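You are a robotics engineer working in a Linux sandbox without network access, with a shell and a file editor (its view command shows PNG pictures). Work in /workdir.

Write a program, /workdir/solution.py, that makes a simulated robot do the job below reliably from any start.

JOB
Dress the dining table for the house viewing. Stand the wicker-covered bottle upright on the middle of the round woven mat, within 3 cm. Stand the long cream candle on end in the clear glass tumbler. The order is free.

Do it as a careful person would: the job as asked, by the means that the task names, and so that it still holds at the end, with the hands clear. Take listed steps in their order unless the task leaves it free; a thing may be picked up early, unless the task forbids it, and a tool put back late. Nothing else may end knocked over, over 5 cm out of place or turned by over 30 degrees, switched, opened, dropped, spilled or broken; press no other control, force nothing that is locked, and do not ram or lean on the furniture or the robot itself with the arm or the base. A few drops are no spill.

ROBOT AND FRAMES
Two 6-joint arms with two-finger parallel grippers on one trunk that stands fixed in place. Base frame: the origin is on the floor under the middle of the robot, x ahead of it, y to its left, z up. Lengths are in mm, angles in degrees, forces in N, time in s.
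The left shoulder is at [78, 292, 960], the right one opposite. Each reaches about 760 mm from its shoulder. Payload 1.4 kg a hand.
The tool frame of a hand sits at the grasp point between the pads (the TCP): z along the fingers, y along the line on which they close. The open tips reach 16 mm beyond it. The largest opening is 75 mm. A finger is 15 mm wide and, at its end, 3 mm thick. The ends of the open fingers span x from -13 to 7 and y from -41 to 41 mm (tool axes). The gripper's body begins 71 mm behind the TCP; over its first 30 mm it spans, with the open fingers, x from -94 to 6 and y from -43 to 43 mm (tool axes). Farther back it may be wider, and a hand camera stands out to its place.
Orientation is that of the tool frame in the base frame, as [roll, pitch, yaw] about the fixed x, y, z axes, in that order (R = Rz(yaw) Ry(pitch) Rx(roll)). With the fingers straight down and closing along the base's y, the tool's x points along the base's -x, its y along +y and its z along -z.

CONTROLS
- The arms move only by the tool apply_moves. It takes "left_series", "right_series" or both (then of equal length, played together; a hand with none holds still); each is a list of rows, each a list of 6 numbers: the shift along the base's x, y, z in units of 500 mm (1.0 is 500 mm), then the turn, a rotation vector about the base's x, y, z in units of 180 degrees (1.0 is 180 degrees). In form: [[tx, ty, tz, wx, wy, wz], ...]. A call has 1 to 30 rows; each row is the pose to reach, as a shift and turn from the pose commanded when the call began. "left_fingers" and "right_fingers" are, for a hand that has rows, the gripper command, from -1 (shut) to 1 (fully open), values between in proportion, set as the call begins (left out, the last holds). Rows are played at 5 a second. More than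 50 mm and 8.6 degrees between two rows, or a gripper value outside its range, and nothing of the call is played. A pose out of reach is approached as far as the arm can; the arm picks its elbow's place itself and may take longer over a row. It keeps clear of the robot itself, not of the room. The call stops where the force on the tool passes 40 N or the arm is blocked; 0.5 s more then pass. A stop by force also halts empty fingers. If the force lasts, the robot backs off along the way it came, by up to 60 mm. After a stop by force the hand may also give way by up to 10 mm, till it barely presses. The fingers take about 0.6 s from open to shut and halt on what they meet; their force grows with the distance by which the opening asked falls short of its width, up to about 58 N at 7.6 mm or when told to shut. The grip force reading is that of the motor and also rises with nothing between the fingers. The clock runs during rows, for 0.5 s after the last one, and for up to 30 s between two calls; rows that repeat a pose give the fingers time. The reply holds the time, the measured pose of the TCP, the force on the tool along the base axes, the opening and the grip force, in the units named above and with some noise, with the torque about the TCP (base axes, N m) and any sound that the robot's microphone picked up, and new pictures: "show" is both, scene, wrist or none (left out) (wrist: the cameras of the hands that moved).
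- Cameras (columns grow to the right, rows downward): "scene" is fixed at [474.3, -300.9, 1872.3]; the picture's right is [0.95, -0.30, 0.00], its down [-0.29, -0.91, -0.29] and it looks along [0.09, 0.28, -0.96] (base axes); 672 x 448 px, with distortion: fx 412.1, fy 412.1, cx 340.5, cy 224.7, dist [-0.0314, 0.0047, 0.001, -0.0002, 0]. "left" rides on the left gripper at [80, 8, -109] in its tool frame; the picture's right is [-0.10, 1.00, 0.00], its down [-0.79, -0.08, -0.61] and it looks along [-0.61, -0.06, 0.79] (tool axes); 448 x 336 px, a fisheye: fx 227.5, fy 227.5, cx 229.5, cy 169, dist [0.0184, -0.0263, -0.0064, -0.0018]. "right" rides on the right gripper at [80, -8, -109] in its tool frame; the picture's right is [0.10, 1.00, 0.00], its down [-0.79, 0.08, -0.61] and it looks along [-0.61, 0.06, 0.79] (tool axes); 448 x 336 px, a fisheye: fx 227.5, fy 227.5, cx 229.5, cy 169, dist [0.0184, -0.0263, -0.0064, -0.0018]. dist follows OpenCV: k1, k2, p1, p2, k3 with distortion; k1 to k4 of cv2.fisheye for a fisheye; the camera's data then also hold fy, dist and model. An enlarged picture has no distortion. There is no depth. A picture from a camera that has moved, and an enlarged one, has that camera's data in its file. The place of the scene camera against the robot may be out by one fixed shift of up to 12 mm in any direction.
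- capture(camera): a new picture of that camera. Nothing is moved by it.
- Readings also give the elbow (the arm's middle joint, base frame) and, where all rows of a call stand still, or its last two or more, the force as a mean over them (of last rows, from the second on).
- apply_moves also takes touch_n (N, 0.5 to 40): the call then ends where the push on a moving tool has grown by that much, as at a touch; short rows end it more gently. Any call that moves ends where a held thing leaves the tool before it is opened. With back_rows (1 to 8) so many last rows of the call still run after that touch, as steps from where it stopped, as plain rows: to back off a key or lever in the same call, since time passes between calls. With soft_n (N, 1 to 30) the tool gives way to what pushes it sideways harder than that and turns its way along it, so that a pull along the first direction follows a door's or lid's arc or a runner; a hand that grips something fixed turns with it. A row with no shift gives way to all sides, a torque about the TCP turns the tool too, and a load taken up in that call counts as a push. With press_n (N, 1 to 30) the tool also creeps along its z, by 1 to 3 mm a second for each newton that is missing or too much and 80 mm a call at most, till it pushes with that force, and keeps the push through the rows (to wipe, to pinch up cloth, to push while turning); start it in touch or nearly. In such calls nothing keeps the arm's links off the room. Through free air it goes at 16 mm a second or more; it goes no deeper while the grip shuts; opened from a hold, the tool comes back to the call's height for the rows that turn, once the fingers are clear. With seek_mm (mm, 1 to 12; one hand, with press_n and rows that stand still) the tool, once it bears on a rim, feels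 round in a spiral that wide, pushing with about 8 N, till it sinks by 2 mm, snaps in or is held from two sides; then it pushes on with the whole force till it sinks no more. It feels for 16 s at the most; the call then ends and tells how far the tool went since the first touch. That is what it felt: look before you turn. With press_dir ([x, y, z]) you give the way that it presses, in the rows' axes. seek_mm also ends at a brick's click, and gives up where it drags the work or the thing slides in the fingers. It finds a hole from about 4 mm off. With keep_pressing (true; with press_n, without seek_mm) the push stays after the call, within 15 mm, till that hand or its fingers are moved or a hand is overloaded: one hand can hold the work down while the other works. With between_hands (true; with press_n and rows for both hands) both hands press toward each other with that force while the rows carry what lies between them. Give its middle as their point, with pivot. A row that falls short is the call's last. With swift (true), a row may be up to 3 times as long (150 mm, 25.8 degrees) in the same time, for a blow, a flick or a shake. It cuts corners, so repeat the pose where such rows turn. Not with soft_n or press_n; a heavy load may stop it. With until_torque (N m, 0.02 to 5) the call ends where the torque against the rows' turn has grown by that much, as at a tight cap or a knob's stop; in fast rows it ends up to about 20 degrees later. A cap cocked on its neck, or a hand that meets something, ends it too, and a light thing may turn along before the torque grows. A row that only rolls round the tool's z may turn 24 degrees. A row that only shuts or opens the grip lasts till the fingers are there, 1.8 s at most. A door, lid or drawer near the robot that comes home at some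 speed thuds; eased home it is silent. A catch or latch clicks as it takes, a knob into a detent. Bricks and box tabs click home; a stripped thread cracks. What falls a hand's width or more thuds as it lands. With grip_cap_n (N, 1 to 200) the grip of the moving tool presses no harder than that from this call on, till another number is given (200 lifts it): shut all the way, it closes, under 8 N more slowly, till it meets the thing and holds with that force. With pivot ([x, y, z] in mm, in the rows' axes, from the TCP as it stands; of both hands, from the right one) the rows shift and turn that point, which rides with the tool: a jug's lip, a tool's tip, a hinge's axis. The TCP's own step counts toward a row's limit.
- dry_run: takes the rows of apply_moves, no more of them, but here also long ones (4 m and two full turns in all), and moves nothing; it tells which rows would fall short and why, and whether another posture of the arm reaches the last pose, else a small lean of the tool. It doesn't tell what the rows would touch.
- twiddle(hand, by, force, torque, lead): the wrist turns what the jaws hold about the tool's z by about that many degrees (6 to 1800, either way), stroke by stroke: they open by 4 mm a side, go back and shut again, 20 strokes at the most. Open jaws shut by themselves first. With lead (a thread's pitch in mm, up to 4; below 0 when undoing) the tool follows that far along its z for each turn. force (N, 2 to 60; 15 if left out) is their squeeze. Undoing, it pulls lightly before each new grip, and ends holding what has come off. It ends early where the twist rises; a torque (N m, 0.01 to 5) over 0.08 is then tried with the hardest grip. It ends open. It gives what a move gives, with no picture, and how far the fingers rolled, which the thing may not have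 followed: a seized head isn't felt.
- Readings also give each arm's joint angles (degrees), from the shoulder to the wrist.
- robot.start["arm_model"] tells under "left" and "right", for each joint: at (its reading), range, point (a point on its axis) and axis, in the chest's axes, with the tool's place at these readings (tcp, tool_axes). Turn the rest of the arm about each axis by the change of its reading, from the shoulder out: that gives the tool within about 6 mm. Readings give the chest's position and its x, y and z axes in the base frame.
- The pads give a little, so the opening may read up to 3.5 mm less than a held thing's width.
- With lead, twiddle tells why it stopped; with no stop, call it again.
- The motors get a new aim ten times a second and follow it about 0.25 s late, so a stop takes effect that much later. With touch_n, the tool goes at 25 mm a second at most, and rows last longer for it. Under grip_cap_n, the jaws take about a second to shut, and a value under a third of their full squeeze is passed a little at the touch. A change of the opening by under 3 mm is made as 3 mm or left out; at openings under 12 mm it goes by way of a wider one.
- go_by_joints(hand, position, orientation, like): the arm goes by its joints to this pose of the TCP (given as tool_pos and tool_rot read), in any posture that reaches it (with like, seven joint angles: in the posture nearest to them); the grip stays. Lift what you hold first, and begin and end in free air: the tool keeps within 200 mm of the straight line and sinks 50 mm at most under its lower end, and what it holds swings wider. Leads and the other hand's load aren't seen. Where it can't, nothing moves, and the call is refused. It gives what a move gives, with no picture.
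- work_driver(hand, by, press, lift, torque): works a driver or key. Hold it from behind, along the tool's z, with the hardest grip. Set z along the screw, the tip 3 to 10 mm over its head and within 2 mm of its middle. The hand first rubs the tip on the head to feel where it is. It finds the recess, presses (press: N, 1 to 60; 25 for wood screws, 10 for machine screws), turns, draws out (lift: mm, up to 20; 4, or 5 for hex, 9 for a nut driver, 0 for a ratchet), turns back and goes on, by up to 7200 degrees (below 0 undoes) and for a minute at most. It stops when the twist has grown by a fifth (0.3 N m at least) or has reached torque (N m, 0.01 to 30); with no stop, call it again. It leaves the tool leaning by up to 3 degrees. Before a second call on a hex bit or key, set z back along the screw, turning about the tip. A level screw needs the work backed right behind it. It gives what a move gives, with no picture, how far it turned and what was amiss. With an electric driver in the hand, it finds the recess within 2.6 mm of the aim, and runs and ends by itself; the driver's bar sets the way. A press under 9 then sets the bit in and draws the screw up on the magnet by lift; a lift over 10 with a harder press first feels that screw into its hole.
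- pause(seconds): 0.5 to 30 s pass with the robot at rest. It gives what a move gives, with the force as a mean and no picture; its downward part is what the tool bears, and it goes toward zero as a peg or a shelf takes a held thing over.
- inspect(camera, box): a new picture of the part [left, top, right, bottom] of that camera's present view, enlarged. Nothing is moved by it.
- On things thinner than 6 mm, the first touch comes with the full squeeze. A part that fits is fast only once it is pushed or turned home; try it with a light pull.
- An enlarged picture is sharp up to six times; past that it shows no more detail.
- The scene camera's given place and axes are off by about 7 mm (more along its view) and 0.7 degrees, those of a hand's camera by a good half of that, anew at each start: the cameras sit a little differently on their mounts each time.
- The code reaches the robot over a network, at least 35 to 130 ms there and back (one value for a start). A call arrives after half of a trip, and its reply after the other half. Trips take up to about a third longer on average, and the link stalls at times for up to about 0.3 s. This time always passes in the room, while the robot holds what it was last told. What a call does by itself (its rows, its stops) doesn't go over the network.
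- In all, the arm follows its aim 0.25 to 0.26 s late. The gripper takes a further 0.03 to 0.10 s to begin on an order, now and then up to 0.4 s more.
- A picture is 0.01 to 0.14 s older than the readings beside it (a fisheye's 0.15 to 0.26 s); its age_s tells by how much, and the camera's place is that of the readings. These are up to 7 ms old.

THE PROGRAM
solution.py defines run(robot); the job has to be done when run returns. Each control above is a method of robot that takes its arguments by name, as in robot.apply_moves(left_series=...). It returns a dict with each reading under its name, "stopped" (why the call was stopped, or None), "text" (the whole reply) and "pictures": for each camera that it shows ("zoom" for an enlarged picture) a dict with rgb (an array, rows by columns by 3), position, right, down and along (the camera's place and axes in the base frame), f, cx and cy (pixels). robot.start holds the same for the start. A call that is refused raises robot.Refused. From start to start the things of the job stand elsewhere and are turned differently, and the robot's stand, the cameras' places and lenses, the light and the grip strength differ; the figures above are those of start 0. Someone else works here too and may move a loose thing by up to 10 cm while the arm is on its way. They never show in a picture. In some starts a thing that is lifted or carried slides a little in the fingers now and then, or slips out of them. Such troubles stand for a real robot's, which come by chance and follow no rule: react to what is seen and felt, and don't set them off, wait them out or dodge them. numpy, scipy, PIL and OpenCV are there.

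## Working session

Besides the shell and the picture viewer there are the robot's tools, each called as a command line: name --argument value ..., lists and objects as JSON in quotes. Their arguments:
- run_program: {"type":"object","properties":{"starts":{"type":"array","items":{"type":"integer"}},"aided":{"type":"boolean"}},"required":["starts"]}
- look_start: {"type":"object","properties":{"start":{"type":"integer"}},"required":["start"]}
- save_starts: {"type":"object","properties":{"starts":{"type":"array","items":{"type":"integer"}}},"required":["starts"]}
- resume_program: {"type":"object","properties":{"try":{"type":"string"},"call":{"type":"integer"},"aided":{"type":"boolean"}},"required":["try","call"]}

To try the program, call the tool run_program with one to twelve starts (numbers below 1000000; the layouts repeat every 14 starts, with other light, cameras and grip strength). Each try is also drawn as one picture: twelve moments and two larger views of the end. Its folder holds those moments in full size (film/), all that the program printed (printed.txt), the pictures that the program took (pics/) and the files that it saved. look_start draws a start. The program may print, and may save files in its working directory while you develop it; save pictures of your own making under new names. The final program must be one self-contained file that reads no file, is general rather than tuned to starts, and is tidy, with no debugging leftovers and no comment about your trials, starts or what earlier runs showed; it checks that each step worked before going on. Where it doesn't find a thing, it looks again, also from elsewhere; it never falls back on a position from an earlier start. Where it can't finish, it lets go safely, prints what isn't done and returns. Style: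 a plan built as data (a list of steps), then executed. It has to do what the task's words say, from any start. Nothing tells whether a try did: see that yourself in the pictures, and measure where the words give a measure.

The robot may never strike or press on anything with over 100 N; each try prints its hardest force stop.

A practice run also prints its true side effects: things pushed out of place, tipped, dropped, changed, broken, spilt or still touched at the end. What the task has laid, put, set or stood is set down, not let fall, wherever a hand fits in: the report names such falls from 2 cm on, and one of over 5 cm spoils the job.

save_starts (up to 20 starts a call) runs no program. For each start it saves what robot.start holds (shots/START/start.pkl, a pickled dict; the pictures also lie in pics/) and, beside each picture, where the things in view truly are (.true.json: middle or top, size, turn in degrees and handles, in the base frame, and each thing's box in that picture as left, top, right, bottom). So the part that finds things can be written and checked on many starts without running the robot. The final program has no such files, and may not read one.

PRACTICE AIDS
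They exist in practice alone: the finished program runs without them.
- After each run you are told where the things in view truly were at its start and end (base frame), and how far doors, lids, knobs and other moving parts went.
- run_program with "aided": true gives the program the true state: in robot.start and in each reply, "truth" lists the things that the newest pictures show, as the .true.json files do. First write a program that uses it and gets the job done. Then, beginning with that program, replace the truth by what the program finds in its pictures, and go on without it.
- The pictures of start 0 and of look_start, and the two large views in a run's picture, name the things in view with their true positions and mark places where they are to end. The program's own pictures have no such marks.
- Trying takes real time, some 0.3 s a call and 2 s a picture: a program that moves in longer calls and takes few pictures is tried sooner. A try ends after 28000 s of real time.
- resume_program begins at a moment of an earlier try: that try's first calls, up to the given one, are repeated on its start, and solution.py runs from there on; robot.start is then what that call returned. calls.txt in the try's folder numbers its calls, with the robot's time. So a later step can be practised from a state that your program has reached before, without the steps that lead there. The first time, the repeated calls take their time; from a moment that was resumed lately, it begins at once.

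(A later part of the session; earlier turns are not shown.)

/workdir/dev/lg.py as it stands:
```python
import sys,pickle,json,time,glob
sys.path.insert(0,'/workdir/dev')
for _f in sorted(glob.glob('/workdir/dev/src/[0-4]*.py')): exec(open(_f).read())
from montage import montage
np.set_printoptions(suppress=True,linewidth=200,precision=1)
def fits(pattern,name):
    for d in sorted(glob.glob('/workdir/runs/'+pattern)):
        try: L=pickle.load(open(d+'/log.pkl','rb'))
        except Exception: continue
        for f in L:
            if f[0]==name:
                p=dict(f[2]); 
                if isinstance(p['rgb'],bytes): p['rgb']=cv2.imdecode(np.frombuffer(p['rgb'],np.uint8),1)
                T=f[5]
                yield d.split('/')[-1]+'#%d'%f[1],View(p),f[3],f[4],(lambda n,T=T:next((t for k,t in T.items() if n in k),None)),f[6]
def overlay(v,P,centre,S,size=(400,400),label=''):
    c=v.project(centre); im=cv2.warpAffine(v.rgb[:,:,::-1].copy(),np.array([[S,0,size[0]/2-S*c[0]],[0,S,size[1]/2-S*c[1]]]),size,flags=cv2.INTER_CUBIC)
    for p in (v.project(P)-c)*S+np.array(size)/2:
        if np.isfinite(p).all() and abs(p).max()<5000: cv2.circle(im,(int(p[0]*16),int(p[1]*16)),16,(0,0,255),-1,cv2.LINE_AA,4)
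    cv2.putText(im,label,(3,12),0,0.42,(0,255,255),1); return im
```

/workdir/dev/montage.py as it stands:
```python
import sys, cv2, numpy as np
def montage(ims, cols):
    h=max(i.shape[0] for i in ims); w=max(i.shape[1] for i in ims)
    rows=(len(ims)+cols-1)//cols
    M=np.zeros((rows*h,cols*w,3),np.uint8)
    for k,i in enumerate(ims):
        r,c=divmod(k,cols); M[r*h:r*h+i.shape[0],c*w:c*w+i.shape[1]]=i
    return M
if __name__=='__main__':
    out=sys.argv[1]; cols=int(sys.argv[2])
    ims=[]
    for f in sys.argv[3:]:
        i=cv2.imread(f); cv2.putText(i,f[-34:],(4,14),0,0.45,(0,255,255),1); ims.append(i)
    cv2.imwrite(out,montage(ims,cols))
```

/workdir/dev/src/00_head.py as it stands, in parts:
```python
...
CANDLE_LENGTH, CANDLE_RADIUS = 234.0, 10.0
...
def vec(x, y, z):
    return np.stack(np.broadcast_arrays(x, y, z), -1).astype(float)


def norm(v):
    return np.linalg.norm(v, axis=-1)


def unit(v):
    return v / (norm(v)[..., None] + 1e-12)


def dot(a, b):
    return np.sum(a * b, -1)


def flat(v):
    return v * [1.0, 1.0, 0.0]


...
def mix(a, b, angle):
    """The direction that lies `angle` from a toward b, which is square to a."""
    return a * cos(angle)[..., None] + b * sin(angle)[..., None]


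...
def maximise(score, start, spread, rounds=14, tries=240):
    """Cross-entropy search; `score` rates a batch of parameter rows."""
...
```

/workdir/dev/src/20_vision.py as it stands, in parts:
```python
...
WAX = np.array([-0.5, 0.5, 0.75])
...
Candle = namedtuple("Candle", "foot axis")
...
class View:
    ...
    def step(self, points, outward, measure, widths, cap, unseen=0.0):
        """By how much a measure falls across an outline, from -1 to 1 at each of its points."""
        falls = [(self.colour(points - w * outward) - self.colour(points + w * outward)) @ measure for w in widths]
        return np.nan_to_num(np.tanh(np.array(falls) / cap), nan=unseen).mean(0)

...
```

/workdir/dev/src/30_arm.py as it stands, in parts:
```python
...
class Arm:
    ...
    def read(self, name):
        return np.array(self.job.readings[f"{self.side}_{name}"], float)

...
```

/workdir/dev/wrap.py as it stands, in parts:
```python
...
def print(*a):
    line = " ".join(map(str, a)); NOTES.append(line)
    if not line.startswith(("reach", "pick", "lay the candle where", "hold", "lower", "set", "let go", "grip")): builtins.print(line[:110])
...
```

View /workdir/dev/m1.png

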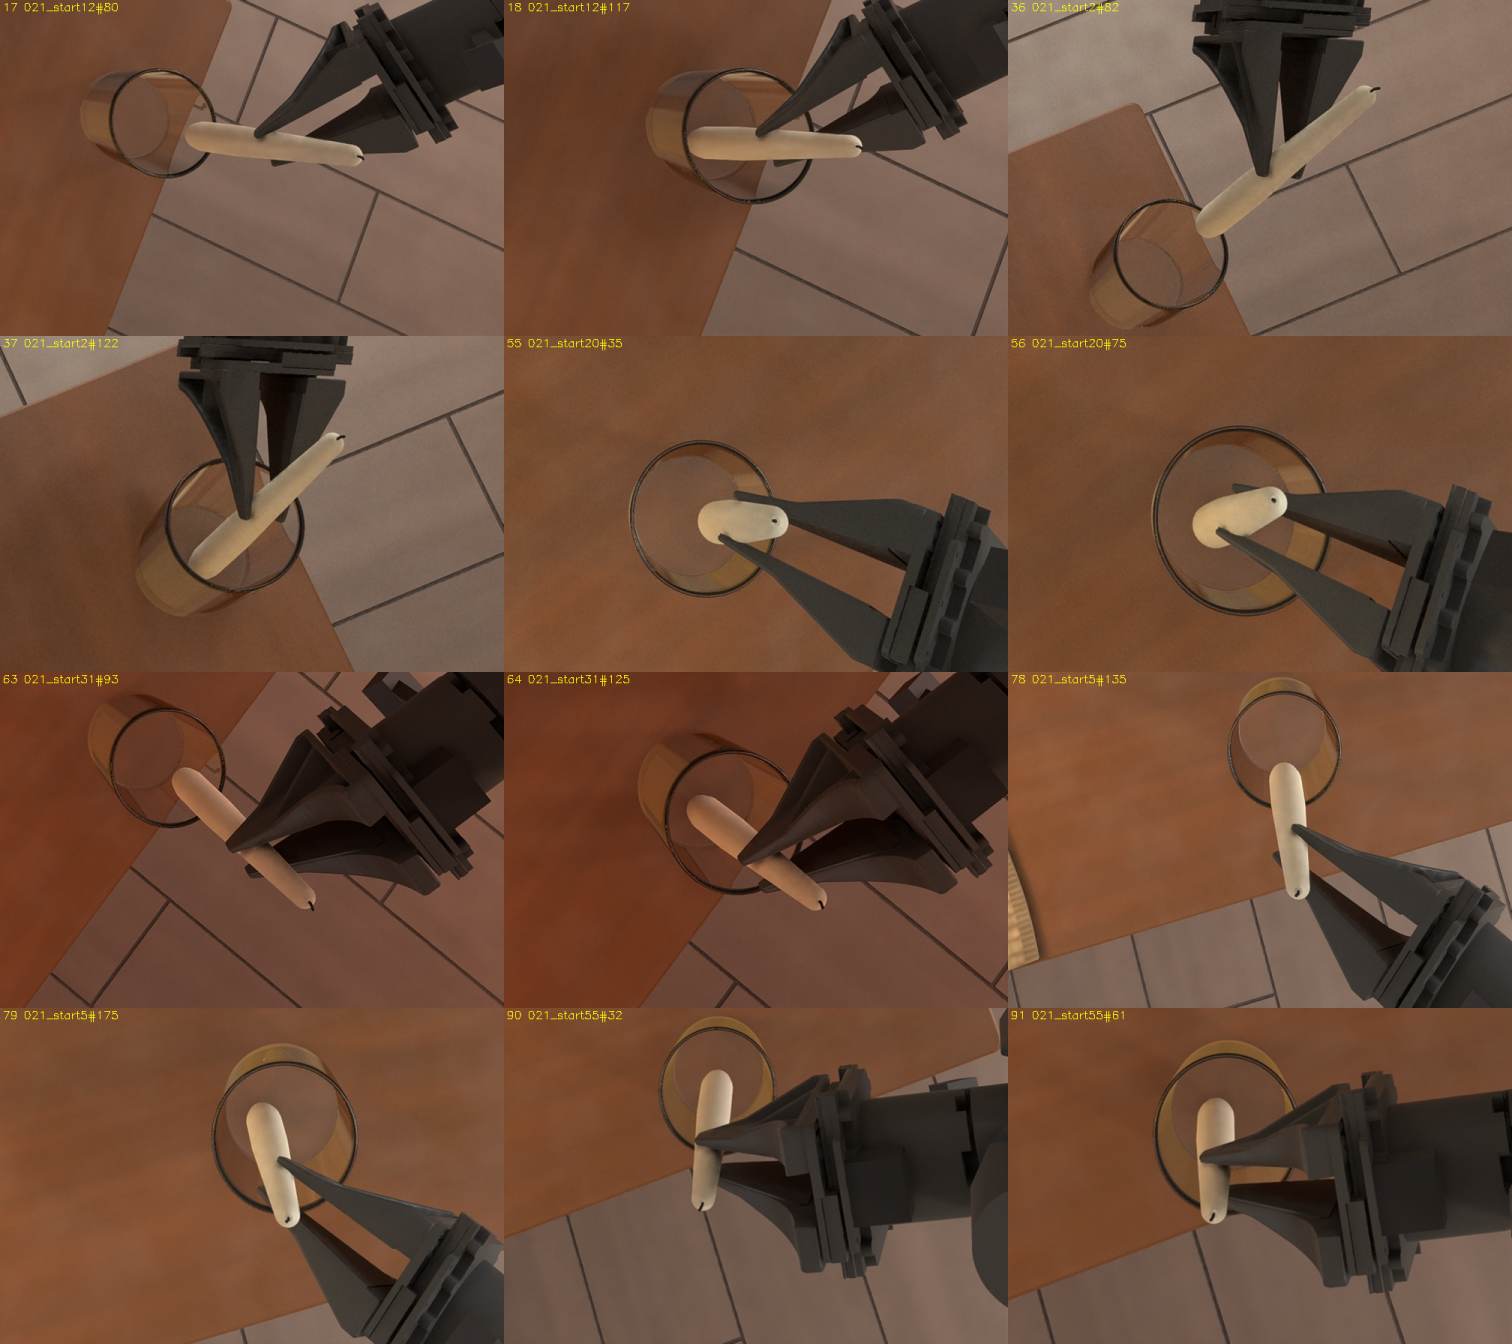

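```bash
cd /workdir; cat > dev/u3.py <<'EOF'
exec(open('/workdir/dev/lg.py').read())
CANDLE_PROFILE = ((0, 8.0), (4, 9.6), (15, 10.3), (120, 9.0), (215, 6.9), (228, 6.0), (234, 3.5))
def candle_outline(view, foot, axis):
    foot, axis = foot[:, None], axis[:, None]
    heights, radii = np.transpose(CANDLE_PROFILE)
    along = np.linspace(10.0, CANDLE_LENGTH - 10.0, 28)
    middle = foot + along[:, None] * axis
    side = unit(np.cross(axis, middle - view.position))
    radius = np.interp(along, heights, radii)[:, None]
    points, outward = [middle + radius * side, middle - radius * side], [side, -side]
    for end, sign, rings in ((0, -1, slice(0, 3)), (-1, 1, slice(-3, None))):
        across = side[:, end, None]
        normal = mix(sign * unit(np.cross(middle[:, end, None] - view.position, across)), across, np.linspace(-60.0, 60.0, 7))
        rise = dot(normal, axis)[..., None]
        radial = normal - rise * axis
        ring = np.argmax(rise * heights[rings] + norm(radial)[..., None] * radii[rings], -1)[..., None]
        points.append(foot + heights[rings][ring] * axis + radii[rings][ring] * unit(radial))
        outward.append(normal)
    return np.concatenate(points, 1), np.concatenate(outward, 1)

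def fit_upright_candle(view, guess, spread=(15.0, 4.0)):
    def pose(rows):
        foot = guess.foot + vec(rows[:, 0], rows[:, 1], 0.0)
        return foot, unit(guess.foot + CANDLE_LENGTH * guess.axis + vec(rows[:, 2], rows[:, 3], 0.0) - foot)
    def score(rows, widths):
        edges = view.step(*candle_outline(view, *pose(rows)), WAX, widths, 0.25)
        return 0.6 * np.maximum(edges[:, :-14], -0.2).mean(-1) + 0.4 * edges[:, -14:].mean(-1)
    s=spread[0]; t=np.hypot(s,spread[1]*4)
    start = maximise(lambda rows: score(rows, (6.0,)), np.zeros(4), [s,s,t,t], 8, 800)[0]
    row, quality = maximise(lambda rows: score(rows, (0.8, 2.0)), start, [2.5]*4, 10, 160)
    foot, axis = pose(row[None])
    return Candle(foot[0], axis[0]), quality
if __name__=='__main__':
  F=list(fits('021_start*','fit_upright_candle'))
  ims=[]; show=list(map(int,sys.argv[1:]))
  for n,(tag,v,a,out,T,rd) in enumerate(F,1):
    if show and n not in show: continue
    c=T('candle'); t=T('tumbler'); up=c['foot_top_z'][1]-c['foot_top_z'][0]>200
    g=Candle(*a[0]); t0=time.time()
    if up: g=g._replace(foot=vec(g.foot[0],g.foot[1],c['foot_top_z'][0]+1))
    cd,q=fit_upright_candle(v,g); dt=time.time()-t0
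    rim0=[f for f in F if f[0].split('#')[0]==tag.split('#')[0]][0]; off=flat(rim0[2][0][0]-rim0[4]('tumbler')['centre'])
    err=flat(cd.foot+120*cd.axis-off-c['centre'])[:2]
    print(n,tag,'UP' if up else '--','q %.2f'%q,'tilt',np.degrees(cd.axis[:2]),'err',err if up else '',c['yaw'],c['tilt'],c['foot_top_z'],'%.1fs'%dt)
    if show: ims.append(overlay(v,candle_outline(v,cd.foot[None],cd.axis[None])[0][0],cd.foot+117*cd.axis,1.2,(380,380),'%d %.2f'%(n,q)))
  if show: cv2.imwrite('/workdir/dev/m1.png',montage(ims,4))
EOF
python dev/u3.py > /tmp/o.txt; grep UP /tmp/o.txt; grep -e '--' /tmp/o.txt | awk '{print $5}' | sort -n | tail -8 | tr '\n' ' '
```

```text
16 021_start12#76 UP q 0.31 tilt [-17.3  -6.9] err [ -1.4 -22.2] -140.0 90 [894.0, 1136.0] 0.1s
17 021_start12#80 UP q 0.66 tilt [  6.4 -22.8] err [-2.5 14.1] -142.0 91 [895.0, 1138.0] 0.1s
18 021_start12#117 UP q 0.73 tilt [  1.5 -12.7] err [ 10.5 -23.8] -171.0 93 [761.0, 1004.0] 0.2s
19 021_start12#130 UP q 0.66 tilt [  4.9 -19.7] err [ 20.9 -27.4] -174.0 96 [761.0, 1004.0] 0.1s
20 021_start12#144 UP q 0.83 tilt [-15.9  -1. ] err [-2.   3.3] -179.0 103 [760.0, 999.0] 0.1s
22 021_start12#194 UP q 0.52 tilt [-5.3  1.8] err [ 4.9 -5.5] -148.0 92 [897.0, 1140.0] 0.1s
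23 021_start12#198 UP q 0.58 tilt [-6.4 -1.1] err [ 2.7 -0.5] -148.0 92 [899.0, 1142.0] 0.1s
24 021_start12#236 UP q 0.70 tilt [  0.2 -14. ] err [ 14.2 -21.3] -163.0 95 [761.0, 1004.0] 0.1s
25 021_start12#250 UP q 0.82 tilt [-12.7  -2.5] err [-0.2  2. ] -168.0 99 [760.0, 1002.0] 0.1s
26 021_start12#266 UP q 0.81 tilt [-21.4  -4.3] err [-4.7  3.9] -172.0 107 [759.0, 991.0] 0.1s
28 021_start12#313 UP q 0.44 tilt [-5.   4.8] err [ 4.5 -6.5] -172.0 95 [900.0, 1143.0] 0.1s
29 021_start12#317 UP q 0.58 tilt [-9.6 -0.4] err [1.3 3.9] -172.0 99 [903.0, 1145.0] 0.1s
30 021_start12#321 UP q 0.34 tilt [-5.9  1.3] err [-21.9  -5.1] -172.0 107 [912.0, 1149.0] 0.1s
31 021_start12#351 UP q 0.33 tilt [3.5 1.1] err [221.5 129.1] -8.0 71 [946.0, 1182.0] 0.1s
32 021_start12#369 UP q 0.37 tilt [5.6 6.5] err [173.5 141.5] -9.0 71 [948.0, 1183.0] 0.1s
35 021_start2#78 UP q 0.27 tilt [-1.1 -9.7] err [-13.4 -21.3] -135.0 90 [909.0, 1150.0] 0.1s
36 021_start2#82 UP q 0.29 tilt [ -2.9 -16.6] err [-19.  -30.5] -151.0 91 [908.0, 1150.0] 0.1s
37 021_start2#122 UP q 0.70 tilt [  4.2 -16. ] err [ 11.9 -27.7] -161.0 92 [761.0, 1004.0] 0.1s
38 021_start2#137 UP q 0.71 tilt [  3.2 -15.9] err [ 15.9 -25.4] -174.0 96 [761.0, 1004.0] 0.1s
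39 021_start2#150 UP q 0.67 tilt [  1.9 -16.4] err [ 19.9 -19.5] -177.0 101 [760.0, 1002.0] 0.1s
41 021_start2#199 UP q 0.34 tilt [  4.  -10.5] err [ -6.2 -24.2] -90.0 90 [907.0, 1149.0] 0.1s
42 021_start2#203 UP q 0.38 tilt [ -3.4 -24.4] err [-23.1 -43. ] -110.0 90 [907.0, 1149.0] 0.1s
43 021_start2#243 UP q 0.69 tilt [  4.5 -16.2] err [ 10.5 -26.4] -164.0 93 [761.0, 1004.0] 0.1s
44 021_start2#257 UP q 0.70 tilt [  3.2 -16.6] err [ 16.1 -22.7] -167.0 98 [761.0, 1004.0] 0.1s
45 021_start2#271 UP q 0.69 tilt [ -0.  -15.3] err [ 23.4 -15.5] -170.0 107 [760.0, 998.0] 0.1s
54 021_start20#31 UP q 0.90 tilt [-1.1 -1.9] err [1.4 0.6] -139.0 89 [901.0, 1143.0] 0.2s
55 021_start20#35 UP q 0.82 tilt [ 3.  -2.7] err [-2.8  4.2] -140.0 90 [899.0, 1141.0] 0.2s
56 021_start20#75 UP q 0.74 tilt [11.1 -5.4] err [ 1.4 -1.5] -161.0 90 [762.0, 1004.0] 0.2s
57 021_start20#83 UP q 0.95 tilt [-0.2  1. ] err [ 0.9 -1.1] 121.0 92 [761.0, 1003.0] 0.2s
58 021_start20#100 UP q 0.95 tilt [-0.2  1. ] err [ 1.  -1.2] 121.0 92 [761.0, 1003.0] 0.2s
62 021_start31#89 UP q 0.70 tilt [  1.  -12.4] err [ -8.  -22.3] -3.0 86 [869.0, 1112.0] 0.2s
63 021_start31#93 UP q 0.71 tilt [ -0.5 -12.4] err [ -2.9 -22.4] -70.0 90 [871.0, 1112.0] 0.2s
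64 021_start31#125 UP q 0.68 tilt [ -0.7 -23.6] err [  2.4 -19.2] -142.0 92 [761.0, 1004.0] 0.2s
65 021_start31#140 UP q 0.67 tilt [ -0.2 -21.8] err [  7.5 -17.3] -141.0 94 [761.0, 1004.0] 0.2s
66 021_start31#154 UP q 0.71 tilt [  0.7 -20. ] err [ 15.9 -13.3] -142.0 97 [760.0, 1001.0] 0.2s
77 021_start5#131 UP q 0.90 tilt [-0.3 -0.1] err [0.4 0.5] 169.0 91 [909.0, 1150.0] 0.2s
78 021_start5#135 UP q 0.90 tilt [-0.9  0.2] err [0.7 0.7] 160.0 91 [908.0, 1150.0] 0.2s
79 021_start5#175 UP q 0.93 tilt [-2.8  0.2] err [1.3 0.5] 167.0 93 [761.0, 1004.0] 0.2s
80 021_start5#190 UP q 0.94 tilt [-8.8  1.4] err [1.5 0.7] 167.0 97 [761.0, 1004.0] 0.1s
81 021_start5#206 UP q 0.94 tilt [-19.5   3.5] err [0.7 1.3] 168.0 104 [760.0, 997.0] 0.1s
83 021_start5#260 UP q 0.94 tilt [ 0.3 -1.2] err [1.1 1.1] -125.0 90 [904.0, 1146.0] 0.1s
84 021_start5#264 UP q 0.77 tilt [-2.6 -8.5] err [ -4.4 -15.1] -137.0 90 [905.0, 1146.0] 0.1s
85 021_start5#303 UP q 0.93 tilt [-1.3 -0.8] err [2.2 0.3] -177.0 91 [761.0, 1004.0] 0.1s
86 021_start5#311 UP q 0.95 tilt [-0.2  0.8] err [2.5 0.2] 131.0 92 [761.0, 1003.0] 0.1s
87 021_start5#333 UP q 0.95 tilt [-0.2  0.8] err [2.5 0.1] 131.0 92 [761.0, 1003.0] 0.1s
89 021_start55#28 UP q 0.75 tilt [-2.7 -5.8] err [ -6.9 -17.3] 75.0 90 [857.0, 1099.0] 0.1s
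90 021_start55#32 UP q 0.73 tilt [-1.6 -6. ] err [ -3.6 -17.3] 82.0 90 [858.0, 1100.0] 0.1s
91 021_start55#61 UP q 0.68 tilt [-3.4 -7.2] err [ -2.4 -14.3] 158.0 92 [761.0, 1003.0] 0.1s
92 021_start55#76 UP q 0.67 tilt [-4.4 -7.3] err [  2.2 -14. ] 173.0 96 [761.0, 1004.0] 0.1s
93 021_start55#90 UP q 0.67 tilt [ -3.4 -10.4] err [-5.8 13. ] 177.0 103 [761.0, 1002.0] 0.1s
95 021_start55#140 UP q 0.74 tilt [-1.6 -5.4] err [ -4.6 -15.1] 75.0 91 [854.0, 1096.0] 0.1s
96 021_start55#144 UP q 0.76 tilt [-1.6 -4.4] err [ -5.  -16.8] 73.0 91 [852.0, 1095.0] 0.1s
97 021_start55#173 UP q 0.75 tilt [-1.5 -3.8] err [ -5.3 -16.3] 76.0 91 [790.0, 1033.0] 0.1s
98 021_start55#187 UP q 0.75 tilt [-1.4 -3.7] err [ -5.  -16.6] 75.0 91 [789.0, 1032.0] 0.1s
100 021_start55#248 UP q 0.76 tilt [-2.6 -5.1] err [ -6.7 -16.3] 72.0 91 [861.0, 1104.0] 0.1s
101 021_start55#252 UP q 0.75 tilt [-1.8 -4.5] err [ -5.2 -17.6] 74.0 91 [860.0, 1102.0] 0.1s
102 021_start55#281 UP q 0.70 tilt [ -5.6 -12.5] err [ -4.5 -16.2] 106.0 92 [761.0, 1004.0] 0.1s
103 021_start55#297 UP q 0.72 tilt [-3.9 -5.3] err [ -0.9 -16.4] 134.0 95 [761.0, 1004.0] 0.2s
104 021_start55#309 UP q 0.87 tilt [-5.3  6.5] err [3.7 0.5] 136.0 100 [761.0, 1003.0] 0.1s
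106 021_start55#357 UP q 0.75 tilt [-2.8 -5.1] err [ -6.6 -15.7] 72.0 91 [860.0, 1102.0] 0.1s
107 021_start55#361 UP q 0.74 tilt [-2.  -4.5] err [ -6.2 -16.9] 74.0 91 [858.0, 1101.0] 0.1s
108 021_start55#390 UP q 0.71 tilt [ -5.7 -12.7] err [ -4.2 -15.8] 107.0 92 [761.0, 1004.0] 0.1s
109 021_start55#406 UP q 0.73 tilt [-4.  -5.2] err [ -0.7 -16. ] 135.0 95 [761.0, 1004.0] 0.1s
110 021_start55#420 UP q 0.86 tilt [-5.8  6.3] err [3.5 0.2] 139.0 100 [761.0, 1003.0] 0.1s
119 021_start7#77 UP q 0.71 tilt [  0.7 -13.4] err [ -5.4 -23.6] -38.0 90 [881.0, 1123.0] 0.2s
120 021_start7#81 UP q 0.64 tilt [  0.6 -13.5] err [ -5.4 -23.5] -30.0 89 [880.0, 1122.0] 0.2s
121 021_start7#114 UP q 0.74 tilt [ -0.5 -12.9] err [ -2.1 -21.5] -72.0 91 [762.0, 1004.0] 0.2s
122 021_start7#122 UP q 0.71 tilt [-1.2 -1.9] err [ 0.4 -0.8] -130.0 92 [761.0, 1003.0] 0.1s
123 021_start7#140 UP q 0.85 tilt [-0.9  0.4] err [0.6 4. ] -130.0 92 [761.0, 1003.0] 0.1s
124 021_start7#157 UP q 0.71 tilt [-1.2 -1.7] err [ 0.3 -0. ] -130.0 92 [761.0, 1003.0] 0.1s
126 021_start93#35 UP q 0.89 tilt [-10.3  -6.2] err [-22.6 -11.6] -17.0 88 [903.0, 1145.0] 0.1s
127 021_start93#40 UP q 0.88 tilt [-10.8  -6. ] err [-18.9 -12.4] 171.0 90 [909.0, 1151.0] 0.1s
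128 021_start93#80 UP q 0.95 tilt [-7.1 -4. ] err [17.6  4.8] 154.0 92 [761.0, 1003.0] 0.1s
129 021_start93#95 UP q 0.94 tilt [-8.8 -3.6] err [13.4  6.1] 162.0 95 [761.0, 1004.0] 0.1s
130 021_start93#112 UP q 0.93 tilt [-11.    3.6] err [ 3.9 -0.9] 159.0 102 [760.0, 1002.0] 0.1s
132 021_start93#165 UP q 0.88 tilt [-9.2 -5.9] err [-21.4 -10.2] -23.0 88 [899.0, 1142.0] 0.1s
133 021_start93#169 UP q 0.88 tilt [-9.9 -5.8] err [-18.7 -11.4] -45.0 89 [901.0, 1142.0] 0.1s
134 021_start93#209 UP q 0.86 tilt [-9.4 -6.7] err [-13.  -10.8] 171.0 91 [761.0, 1004.0] 0.1s
135 021_start93#217 UP q 0.98 tilt [ 0.7 -0.3] err [ 3.9 -2.8] 118.0 92 [761.0, 1003.0] 0.1s
136 021_start93#236 UP q 0.98 tilt [ 0.7 -0.3] err [ 3.9 -2.8] 118.0 92 [761.0, 1003.0] 0.1s
0.47 0.48 0.48 0.51 0.52 0.55 0.64 0.69 
```

```bash
cd /workdir; cat > dev/u4.py <<'EOF'
exec(open('/workdir/dev/lg.py').read())
F=list(fits('021_start*','fit_upright_candle'))
ims=[]
for n in map(int,sys.argv[1:]):
    tag,v,a,out,T,rd=F[n-1]
    for M in (WAX,np.array([0,1.,0]),np.array([0,1.5,-.5])):
        m=v.logs@M; m=(m-np.median(m))*150+90
        im=cv2.cvtColor(np.clip(m,0,255).astype(np.uint8),cv2.COLOR_GRAY2BGR); cv2.putText(im,'%d %s'%(n,tag),(3,14),0,0.5,(0,255,255),1); ims.append(cv2.resize(im,None,fx=.6,fy=.6,interpolation=cv2.INTER_AREA))
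cv2.imwrite('/workdir/dev/m1.png',montage(ims,3))
EOF
python dev/u4.py 17 36 63 120 127
```

```text
(no output)
```

View /workdir/dev/m1.png

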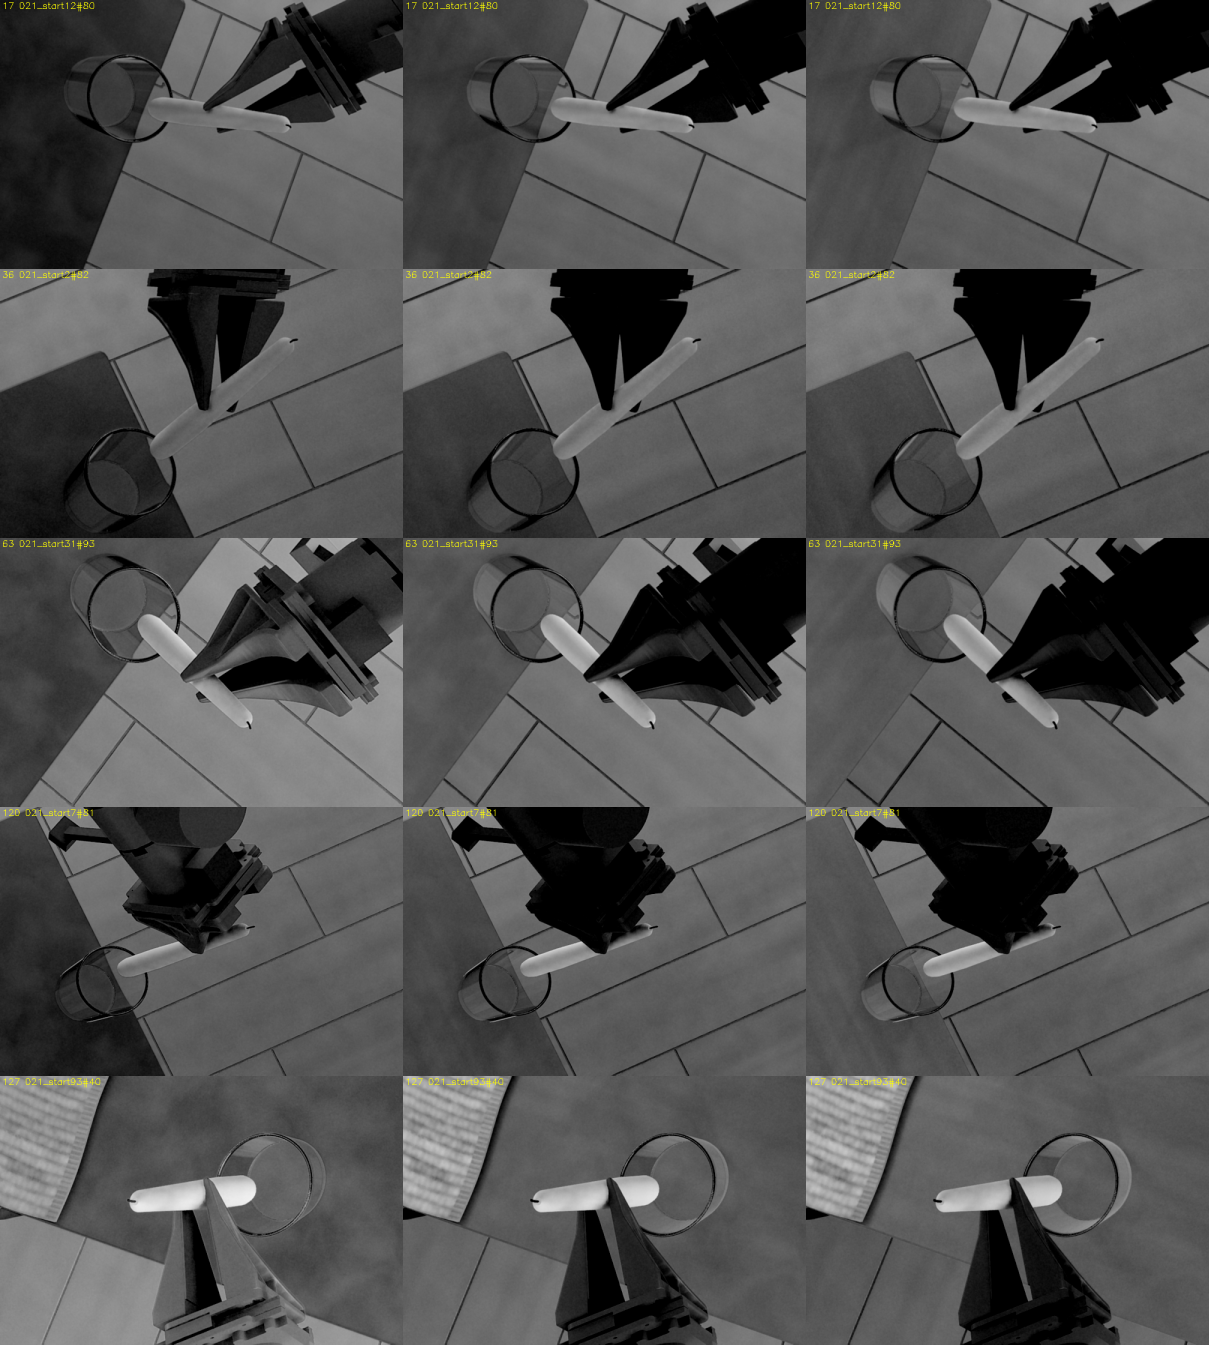

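```bash
cd /workdir; python - <<'EOF'
s=open('dev/u3.py').read()
a=s.index('def fit_upright_candle'); b=s.index("if __name__")
s=s[:a]+'''CREAM=np.array([0.0,1.5,-0.7])
def fit_upright_candle(view, guess, lean=4.0):
    ray = unit(guess.foot - view.position)
    def pose(rows):
        foot = guess.foot + vec(rows[:, 0], rows[:, 1], 0.0)
        return foot, unit(guess.foot + CANDLE_LENGTH * guess.axis + vec(rows[:, 2], rows[:, 3], 0.0) - foot)
    def edges(rows, widths):
        foot, axis = pose(rows)
        seen = view.step(*candle_outline(view, foot, axis), CREAM, widths, 0.2)
        return np.maximum(seen[:, :-14], 0.0).mean(-1), seen[:, -14:].mean(-1), norm(np.cross(axis, ray))
    def score(rows, widths):
        sides, ends, length = edges(rows, widths)
        return 6.0 * length * (sides - 0.35) + ends
    rng = np.random.default_rng(0)
    rows = rng.normal(size=(6000, 4)) * [18, 18, 4*lean, 4*lean]; rows[:, 2:] += rows[:, :2]
    starts = rows[np.argsort(-score(rows, (6.0,)))[:4]]
    starts = [maximise(lambda rows: score(rows, (2.0, 5.0)), start, [10.0]*4, 10, 160) for start in starts]
    row = maximise(lambda rows: score(rows, (0.8, 2.0)), max(starts, key=lambda s: s[1])[0], [2.0]*4, 8, 160)[0]
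    foot, axis = pose(row[None])
    sides, ends, _ = edges(row[None], (0.8, 2.0))
    return Candle(foot[0], axis[0]), float(sides[0] + ends[0]) / 2
'''+s[b:]
open('dev/u3.py','w').write(s)
EOF
python dev/u3.py > /tmp/o.txt; grep UP /tmp/o.txt; grep -e '--' /tmp/o.txt | awk '{print $5}' | sort -n | tail -8 | tr '\n' ' '
```

```text
16 021_start12#76 UP q 0.78 tilt [-1.2 -1.4] err [0.7 2.9] -140.0 90 [894.0, 1136.0] 0.4s
17 021_start12#80 UP q 0.76 tilt [-1.1 -1.1] err [1.2 2.9] -142.0 91 [895.0, 1138.0] 0.4s
18 021_start12#117 UP q 0.74 tilt [-6.   5.9] err [  5.1 -10.9] -171.0 93 [761.0, 1004.0] 0.4s
19 021_start12#130 UP q 0.89 tilt [-7.5 -1.3] err [-0.4  2.6] -174.0 96 [761.0, 1004.0] 0.4s
20 021_start12#144 UP q 0.90 tilt [-15.6  -1. ] err [-2.   3.7] -179.0 103 [760.0, 999.0] 0.4s
22 021_start12#194 UP q 0.82 tilt [-3.5 -2.3] err [1.6 2.2] -148.0 92 [897.0, 1140.0] 0.4s
23 021_start12#198 UP q 0.84 tilt [-5.1 -3.2] err [1.3 3. ] -148.0 92 [899.0, 1142.0] 0.4s
24 021_start12#236 UP q 0.92 tilt [-7.  -2.1] err [-0.3  1.9] -163.0 95 [761.0, 1004.0] 0.4s
25 021_start12#250 UP q 0.90 tilt [-12.7  -2.6] err [-0.3  2.4] -168.0 99 [760.0, 1002.0] 0.3s
26 021_start12#266 UP q 0.88 tilt [-23.6  -3. ] err [-1.3  2.4] -172.0 107 [759.0, 991.0] 0.3s
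28 021_start12#313 UP q 0.72 tilt [-4.2 -0. ] err [1.7 2.2] -172.0 95 [900.0, 1143.0] 0.4s
29 021_start12#317 UP q 0.86 tilt [-9.6 -0.3] err [1.3 3.8] -172.0 99 [903.0, 1145.0] 0.4s
30 021_start12#321 UP q 0.86 tilt [-18.7  -1.4] err [1.4 4.5] -172.0 107 [912.0, 1149.0] 0.4s
31 021_start12#351 UP q 0.36 tilt [ -0.3 -25.8] err [196.   82.5] -8.0 71 [946.0, 1182.0] 0.4s
32 021_start12#369 UP q 0.53 tilt [  0.5 -21.7] err [198.6  89.4] -9.0 71 [948.0, 1183.0] 0.4s
35 021_start2#78 UP q 0.70 tilt [1.3 0. ] err [3.6 2.6] -135.0 90 [909.0, 1150.0] 0.3s
36 021_start2#82 UP q 0.73 tilt [1.1 0.3] err [3.7 2.7] -151.0 91 [908.0, 1150.0] 0.3s
37 021_start2#122 UP q 0.85 tilt [-0.6 -0.9] err [1.6 2.4] -161.0 92 [761.0, 1004.0] 0.3s
38 021_start2#137 UP q 0.86 tilt [-4.7 -1.1] err [-0.1  3.9] -174.0 96 [761.0, 1004.0] 0.3s
39 021_start2#150 UP q 0.85 tilt [-11.7   0.1] err [1.  2.9] -177.0 101 [760.0, 1002.0] 0.3s
41 021_start2#199 UP q 0.72 tilt [2.2 0.7] err [3.3 3.8] -90.0 90 [907.0, 1149.0] 0.3s
42 021_start2#203 UP q 0.71 tilt [1.6 0.9] err [3.  3.8] -110.0 90 [907.0, 1149.0] 0.3s
43 021_start2#243 UP q 0.82 tilt [-0.3 -0.6] err [0.6 4.3] -164.0 93 [761.0, 1004.0] 0.3s
44 021_start2#257 UP q 0.87 tilt [-4.9 -2.4] err [-0.3  5.5] -167.0 98 [761.0, 1004.0] 0.3s
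45 021_start2#271 UP q 0.86 tilt [-15.7  -2.1] err [0.5 4.8] -170.0 107 [760.0, 998.0] 0.3s
54 021_start20#31 UP q 0.58 tilt [-3.9 11. ] err [-12.5  22.3] -139.0 89 [901.0, 1143.0] 0.3s
55 021_start20#35 UP q 0.65 tilt [-2.8  9.7] err [-13.9  26.2] -140.0 90 [899.0, 1141.0] 0.3s
56 021_start20#75 UP q 0.79 tilt [-6.  -1.4] err [-5.3 -0.4] -161.0 90 [762.0, 1004.0] 0.4s
57 021_start20#83 UP q 0.97 tilt [-0.3  1.1] err [ 1.1 -1.3] 121.0 92 [761.0, 1003.0] 0.4s
58 021_start20#100 UP q 0.97 tilt [-0.3  1.1] err [ 1.1 -1.3] 121.0 92 [761.0, 1003.0] 0.4s
62 021_start31#89 UP q 0.81 tilt [5.5 0.6] err [0.2 3.1] -3.0 86 [869.0, 1112.0] 0.3s
63 021_start31#93 UP q 0.81 tilt [0.9 0.6] err [-0.5  2.7] -70.0 90 [871.0, 1112.0] 0.3s
64 021_start31#125 UP q 0.83 tilt [-1.7 -1.5] err [1.3 1.7] -142.0 92 [761.0, 1004.0] 0.3s
65 021_start31#140 UP q 0.84 tilt [-5.8 -4.5] err [0.7 2.8] -141.0 94 [761.0, 1004.0] 0.4s
66 021_start31#154 UP q 0.60 tilt [-13.6  -3.6] err [ 6.9 -4. ] -142.0 97 [760.0, 1001.0] 0.3s
77 021_start5#131 UP q 0.90 tilt [-0.3  0. ] err [0.5 0.4] 169.0 91 [909.0, 1150.0] 0.3s
78 021_start5#135 UP q 0.89 tilt [-0.9  0.4] err [0.7 0.8] 160.0 91 [908.0, 1150.0] 0.3s
79 021_start5#175 UP q 0.94 tilt [-2.8  0.3] err [1.3 0.3] 167.0 93 [761.0, 1004.0] 0.3s
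80 021_start5#190 UP q 0.95 tilt [-8.9  1.6] err [1.7 0.6] 167.0 97 [761.0, 1004.0] 0.3s
81 021_start5#206 UP q 0.92 tilt [-19.6   3.6] err [0.8 1.2] 168.0 104 [760.0, 997.0] 0.3s
83 021_start5#260 UP q 0.91 tilt [ 0.3 -1.2] err [1.1 1.1] -125.0 90 [904.0, 1146.0] 0.3s
84 021_start5#264 UP q 0.89 tilt [ 0.5 -0.8] err [1.2 0.2] -137.0 90 [905.0, 1146.0] 0.3s
85 021_start5#303 UP q 0.94 tilt [-1.3 -0.8] err [2.1 0.2] -177.0 91 [761.0, 1004.0] 0.3s
86 021_start5#311 UP q 0.95 tilt [-0.1  0.9] err [2.4 0. ] 131.0 92 [761.0, 1003.0] 0.4s
87 021_start5#333 UP q 0.95 tilt [-0.1  0.9] err [2.4 0. ] 131.0 92 [761.0, 1003.0] 0.4s
89 021_start55#28 UP q 0.81 tilt [3.2 3. ] err [ 4.5 -0.2] 75.0 90 [857.0, 1099.0] 0.4s
90 021_start55#32 UP q 0.83 tilt [2.8 3. ] err [4.8 0.1] 82.0 90 [858.0, 1100.0] 0.4s
91 021_start55#61 UP q 0.83 tilt [0.2 0.8] err [4.1 1. ] 158.0 92 [761.0, 1003.0] 0.5s
92 021_start55#76 UP q 0.85 tilt [-3.5  0.5] err [3.5 1.2] 173.0 96 [761.0, 1004.0] 0.4s
93 021_start55#90 UP q 0.88 tilt [-11.4   0.4] err [2.5 0.4] 177.0 103 [761.0, 1002.0] 0.3s
95 021_start55#140 UP q 0.79 tilt [3.2 2.3] err [ 5.4 -0.1] 75.0 91 [854.0, 1096.0] 0.3s
96 021_start55#144 UP q 0.82 tilt [3.6 3.5] err [ 4.9 -0.6] 73.0 91 [852.0, 1095.0] 0.3s
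97 021_start55#173 UP q 0.83 tilt [3.4 3.9] err [ 3.9 -0.5] 76.0 91 [790.0, 1033.0] 0.3s
98 021_start55#187 UP q 0.83 tilt [3.5 4.1] err [ 4.2 -0.8] 75.0 91 [789.0, 1032.0] 0.3s
100 021_start55#248 UP q 0.83 tilt [3.4 2.9] err [ 4.8 -0.5] 72.0 91 [861.0, 1104.0] 0.3s
101 021_start55#252 UP q 0.85 tilt [3.5 4.1] err [ 4.7 -0.3] 74.0 91 [860.0, 1102.0] 0.3s
102 021_start55#281 UP q 0.85 tilt [1.5 2.4] err [3.3 0.1] 106.0 92 [761.0, 1004.0] 0.3s
103 021_start55#297 UP q 0.85 tilt [-1.4  3. ] err [3.4 0.1] 134.0 95 [761.0, 1004.0] 0.3s
104 021_start55#309 UP q 0.85 tilt [-5.6  6.6] err [3.3 0.8] 136.0 100 [761.0, 1003.0] 0.3s
106 021_start55#357 UP q 0.82 tilt [3.4 2.7] err [ 5.2 -0.3] 72.0 91 [860.0, 1102.0] 0.3s
107 021_start55#361 UP q 0.86 tilt [3.5 4. ] err [4.2 0. ] 74.0 91 [858.0, 1101.0] 0.3s
108 021_start55#390 UP q 0.85 tilt [1.4 2.4] err [3.6 0.4] 107.0 92 [761.0, 1004.0] 0.3s
109 021_start55#406 UP q 0.86 tilt [-1.4  3.1] err [3.8 0.8] 135.0 95 [761.0, 1004.0] 0.3s
110 021_start55#420 UP q 0.85 tilt [-5.8  6.4] err [3.3 0.4] 139.0 100 [761.0, 1003.0] 0.4s
119 021_start7#77 UP q 0.74 tilt [1.9 0.4] err [-3.   3.5] -38.0 90 [881.0, 1123.0] 0.3s
120 021_start7#81 UP q 0.71 tilt [2.4 0.4] err [-2.1  3.3] -30.0 89 [880.0, 1122.0] 0.3s
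121 021_start7#114 UP q 0.79 tilt [ 0.3 -0.2] err [-0.4  3.7] -72.0 91 [762.0, 1004.0] 0.3s
122 021_start7#122 UP q 0.94 tilt [-0.9  0.4] err [0.6 3.9] -130.0 92 [761.0, 1003.0] 0.3s
123 021_start7#140 UP q 0.95 tilt [-0.9  0.5] err [0.6 3.8] -130.0 92 [761.0, 1003.0] 0.3s
124 021_start7#157 UP q 0.94 tilt [-0.9  0.4] err [0.6 4. ] -130.0 92 [761.0, 1003.0] 0.3s
126 021_start93#35 UP q 0.84 tilt [ 3.9 -2.1] err [ 5.2 -3.4] -17.0 88 [903.0, 1145.0] 0.4s
127 021_start93#40 UP q 0.82 tilt [ 1.5 -1.1] err [ 4.9 -2.8] 171.0 90 [909.0, 1151.0] 0.3s
128 021_start93#80 UP q 0.86 tilt [-0.2 -0.4] err [ 4.8 -2. ] 154.0 92 [761.0, 1003.0] 0.3s
129 021_start93#95 UP q 0.89 tilt [-3.9  0.5] err [ 4.5 -1.9] 162.0 95 [761.0, 1004.0] 0.3s
130 021_start93#112 UP q 0.93 tilt [-11.1   3.8] err [ 4.  -1.1] 159.0 102 [760.0, 1002.0] 0.3s
132 021_start93#165 UP q 0.81 tilt [ 4.  -2.6] err [ 4.3 -3.7] -23.0 88 [899.0, 1142.0] 0.4s
133 021_start93#169 UP q 0.81 tilt [ 2.  -2.1] err [ 4.1 -4.2] -45.0 89 [901.0, 1142.0] 0.4s
134 021_start93#209 UP q 0.85 tilt [-0.6 -1.5] err [ 3.2 -2.2] 171.0 91 [761.0, 1004.0] 0.3s
135 021_start93#217 UP q 0.93 tilt [ 0.8 -0.3] err [ 3.8 -2.9] 118.0 92 [761.0, 1003.0] 0.3s
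136 021_start93#236 UP q 0.93 tilt [ 0.8 -0.3] err [ 3.9 -2.9] 118.0 92 [761.0, 1003.0] 0.3s
0.58 0.58 0.58 0.58 0.58 0.59 0.60 0.60 
```

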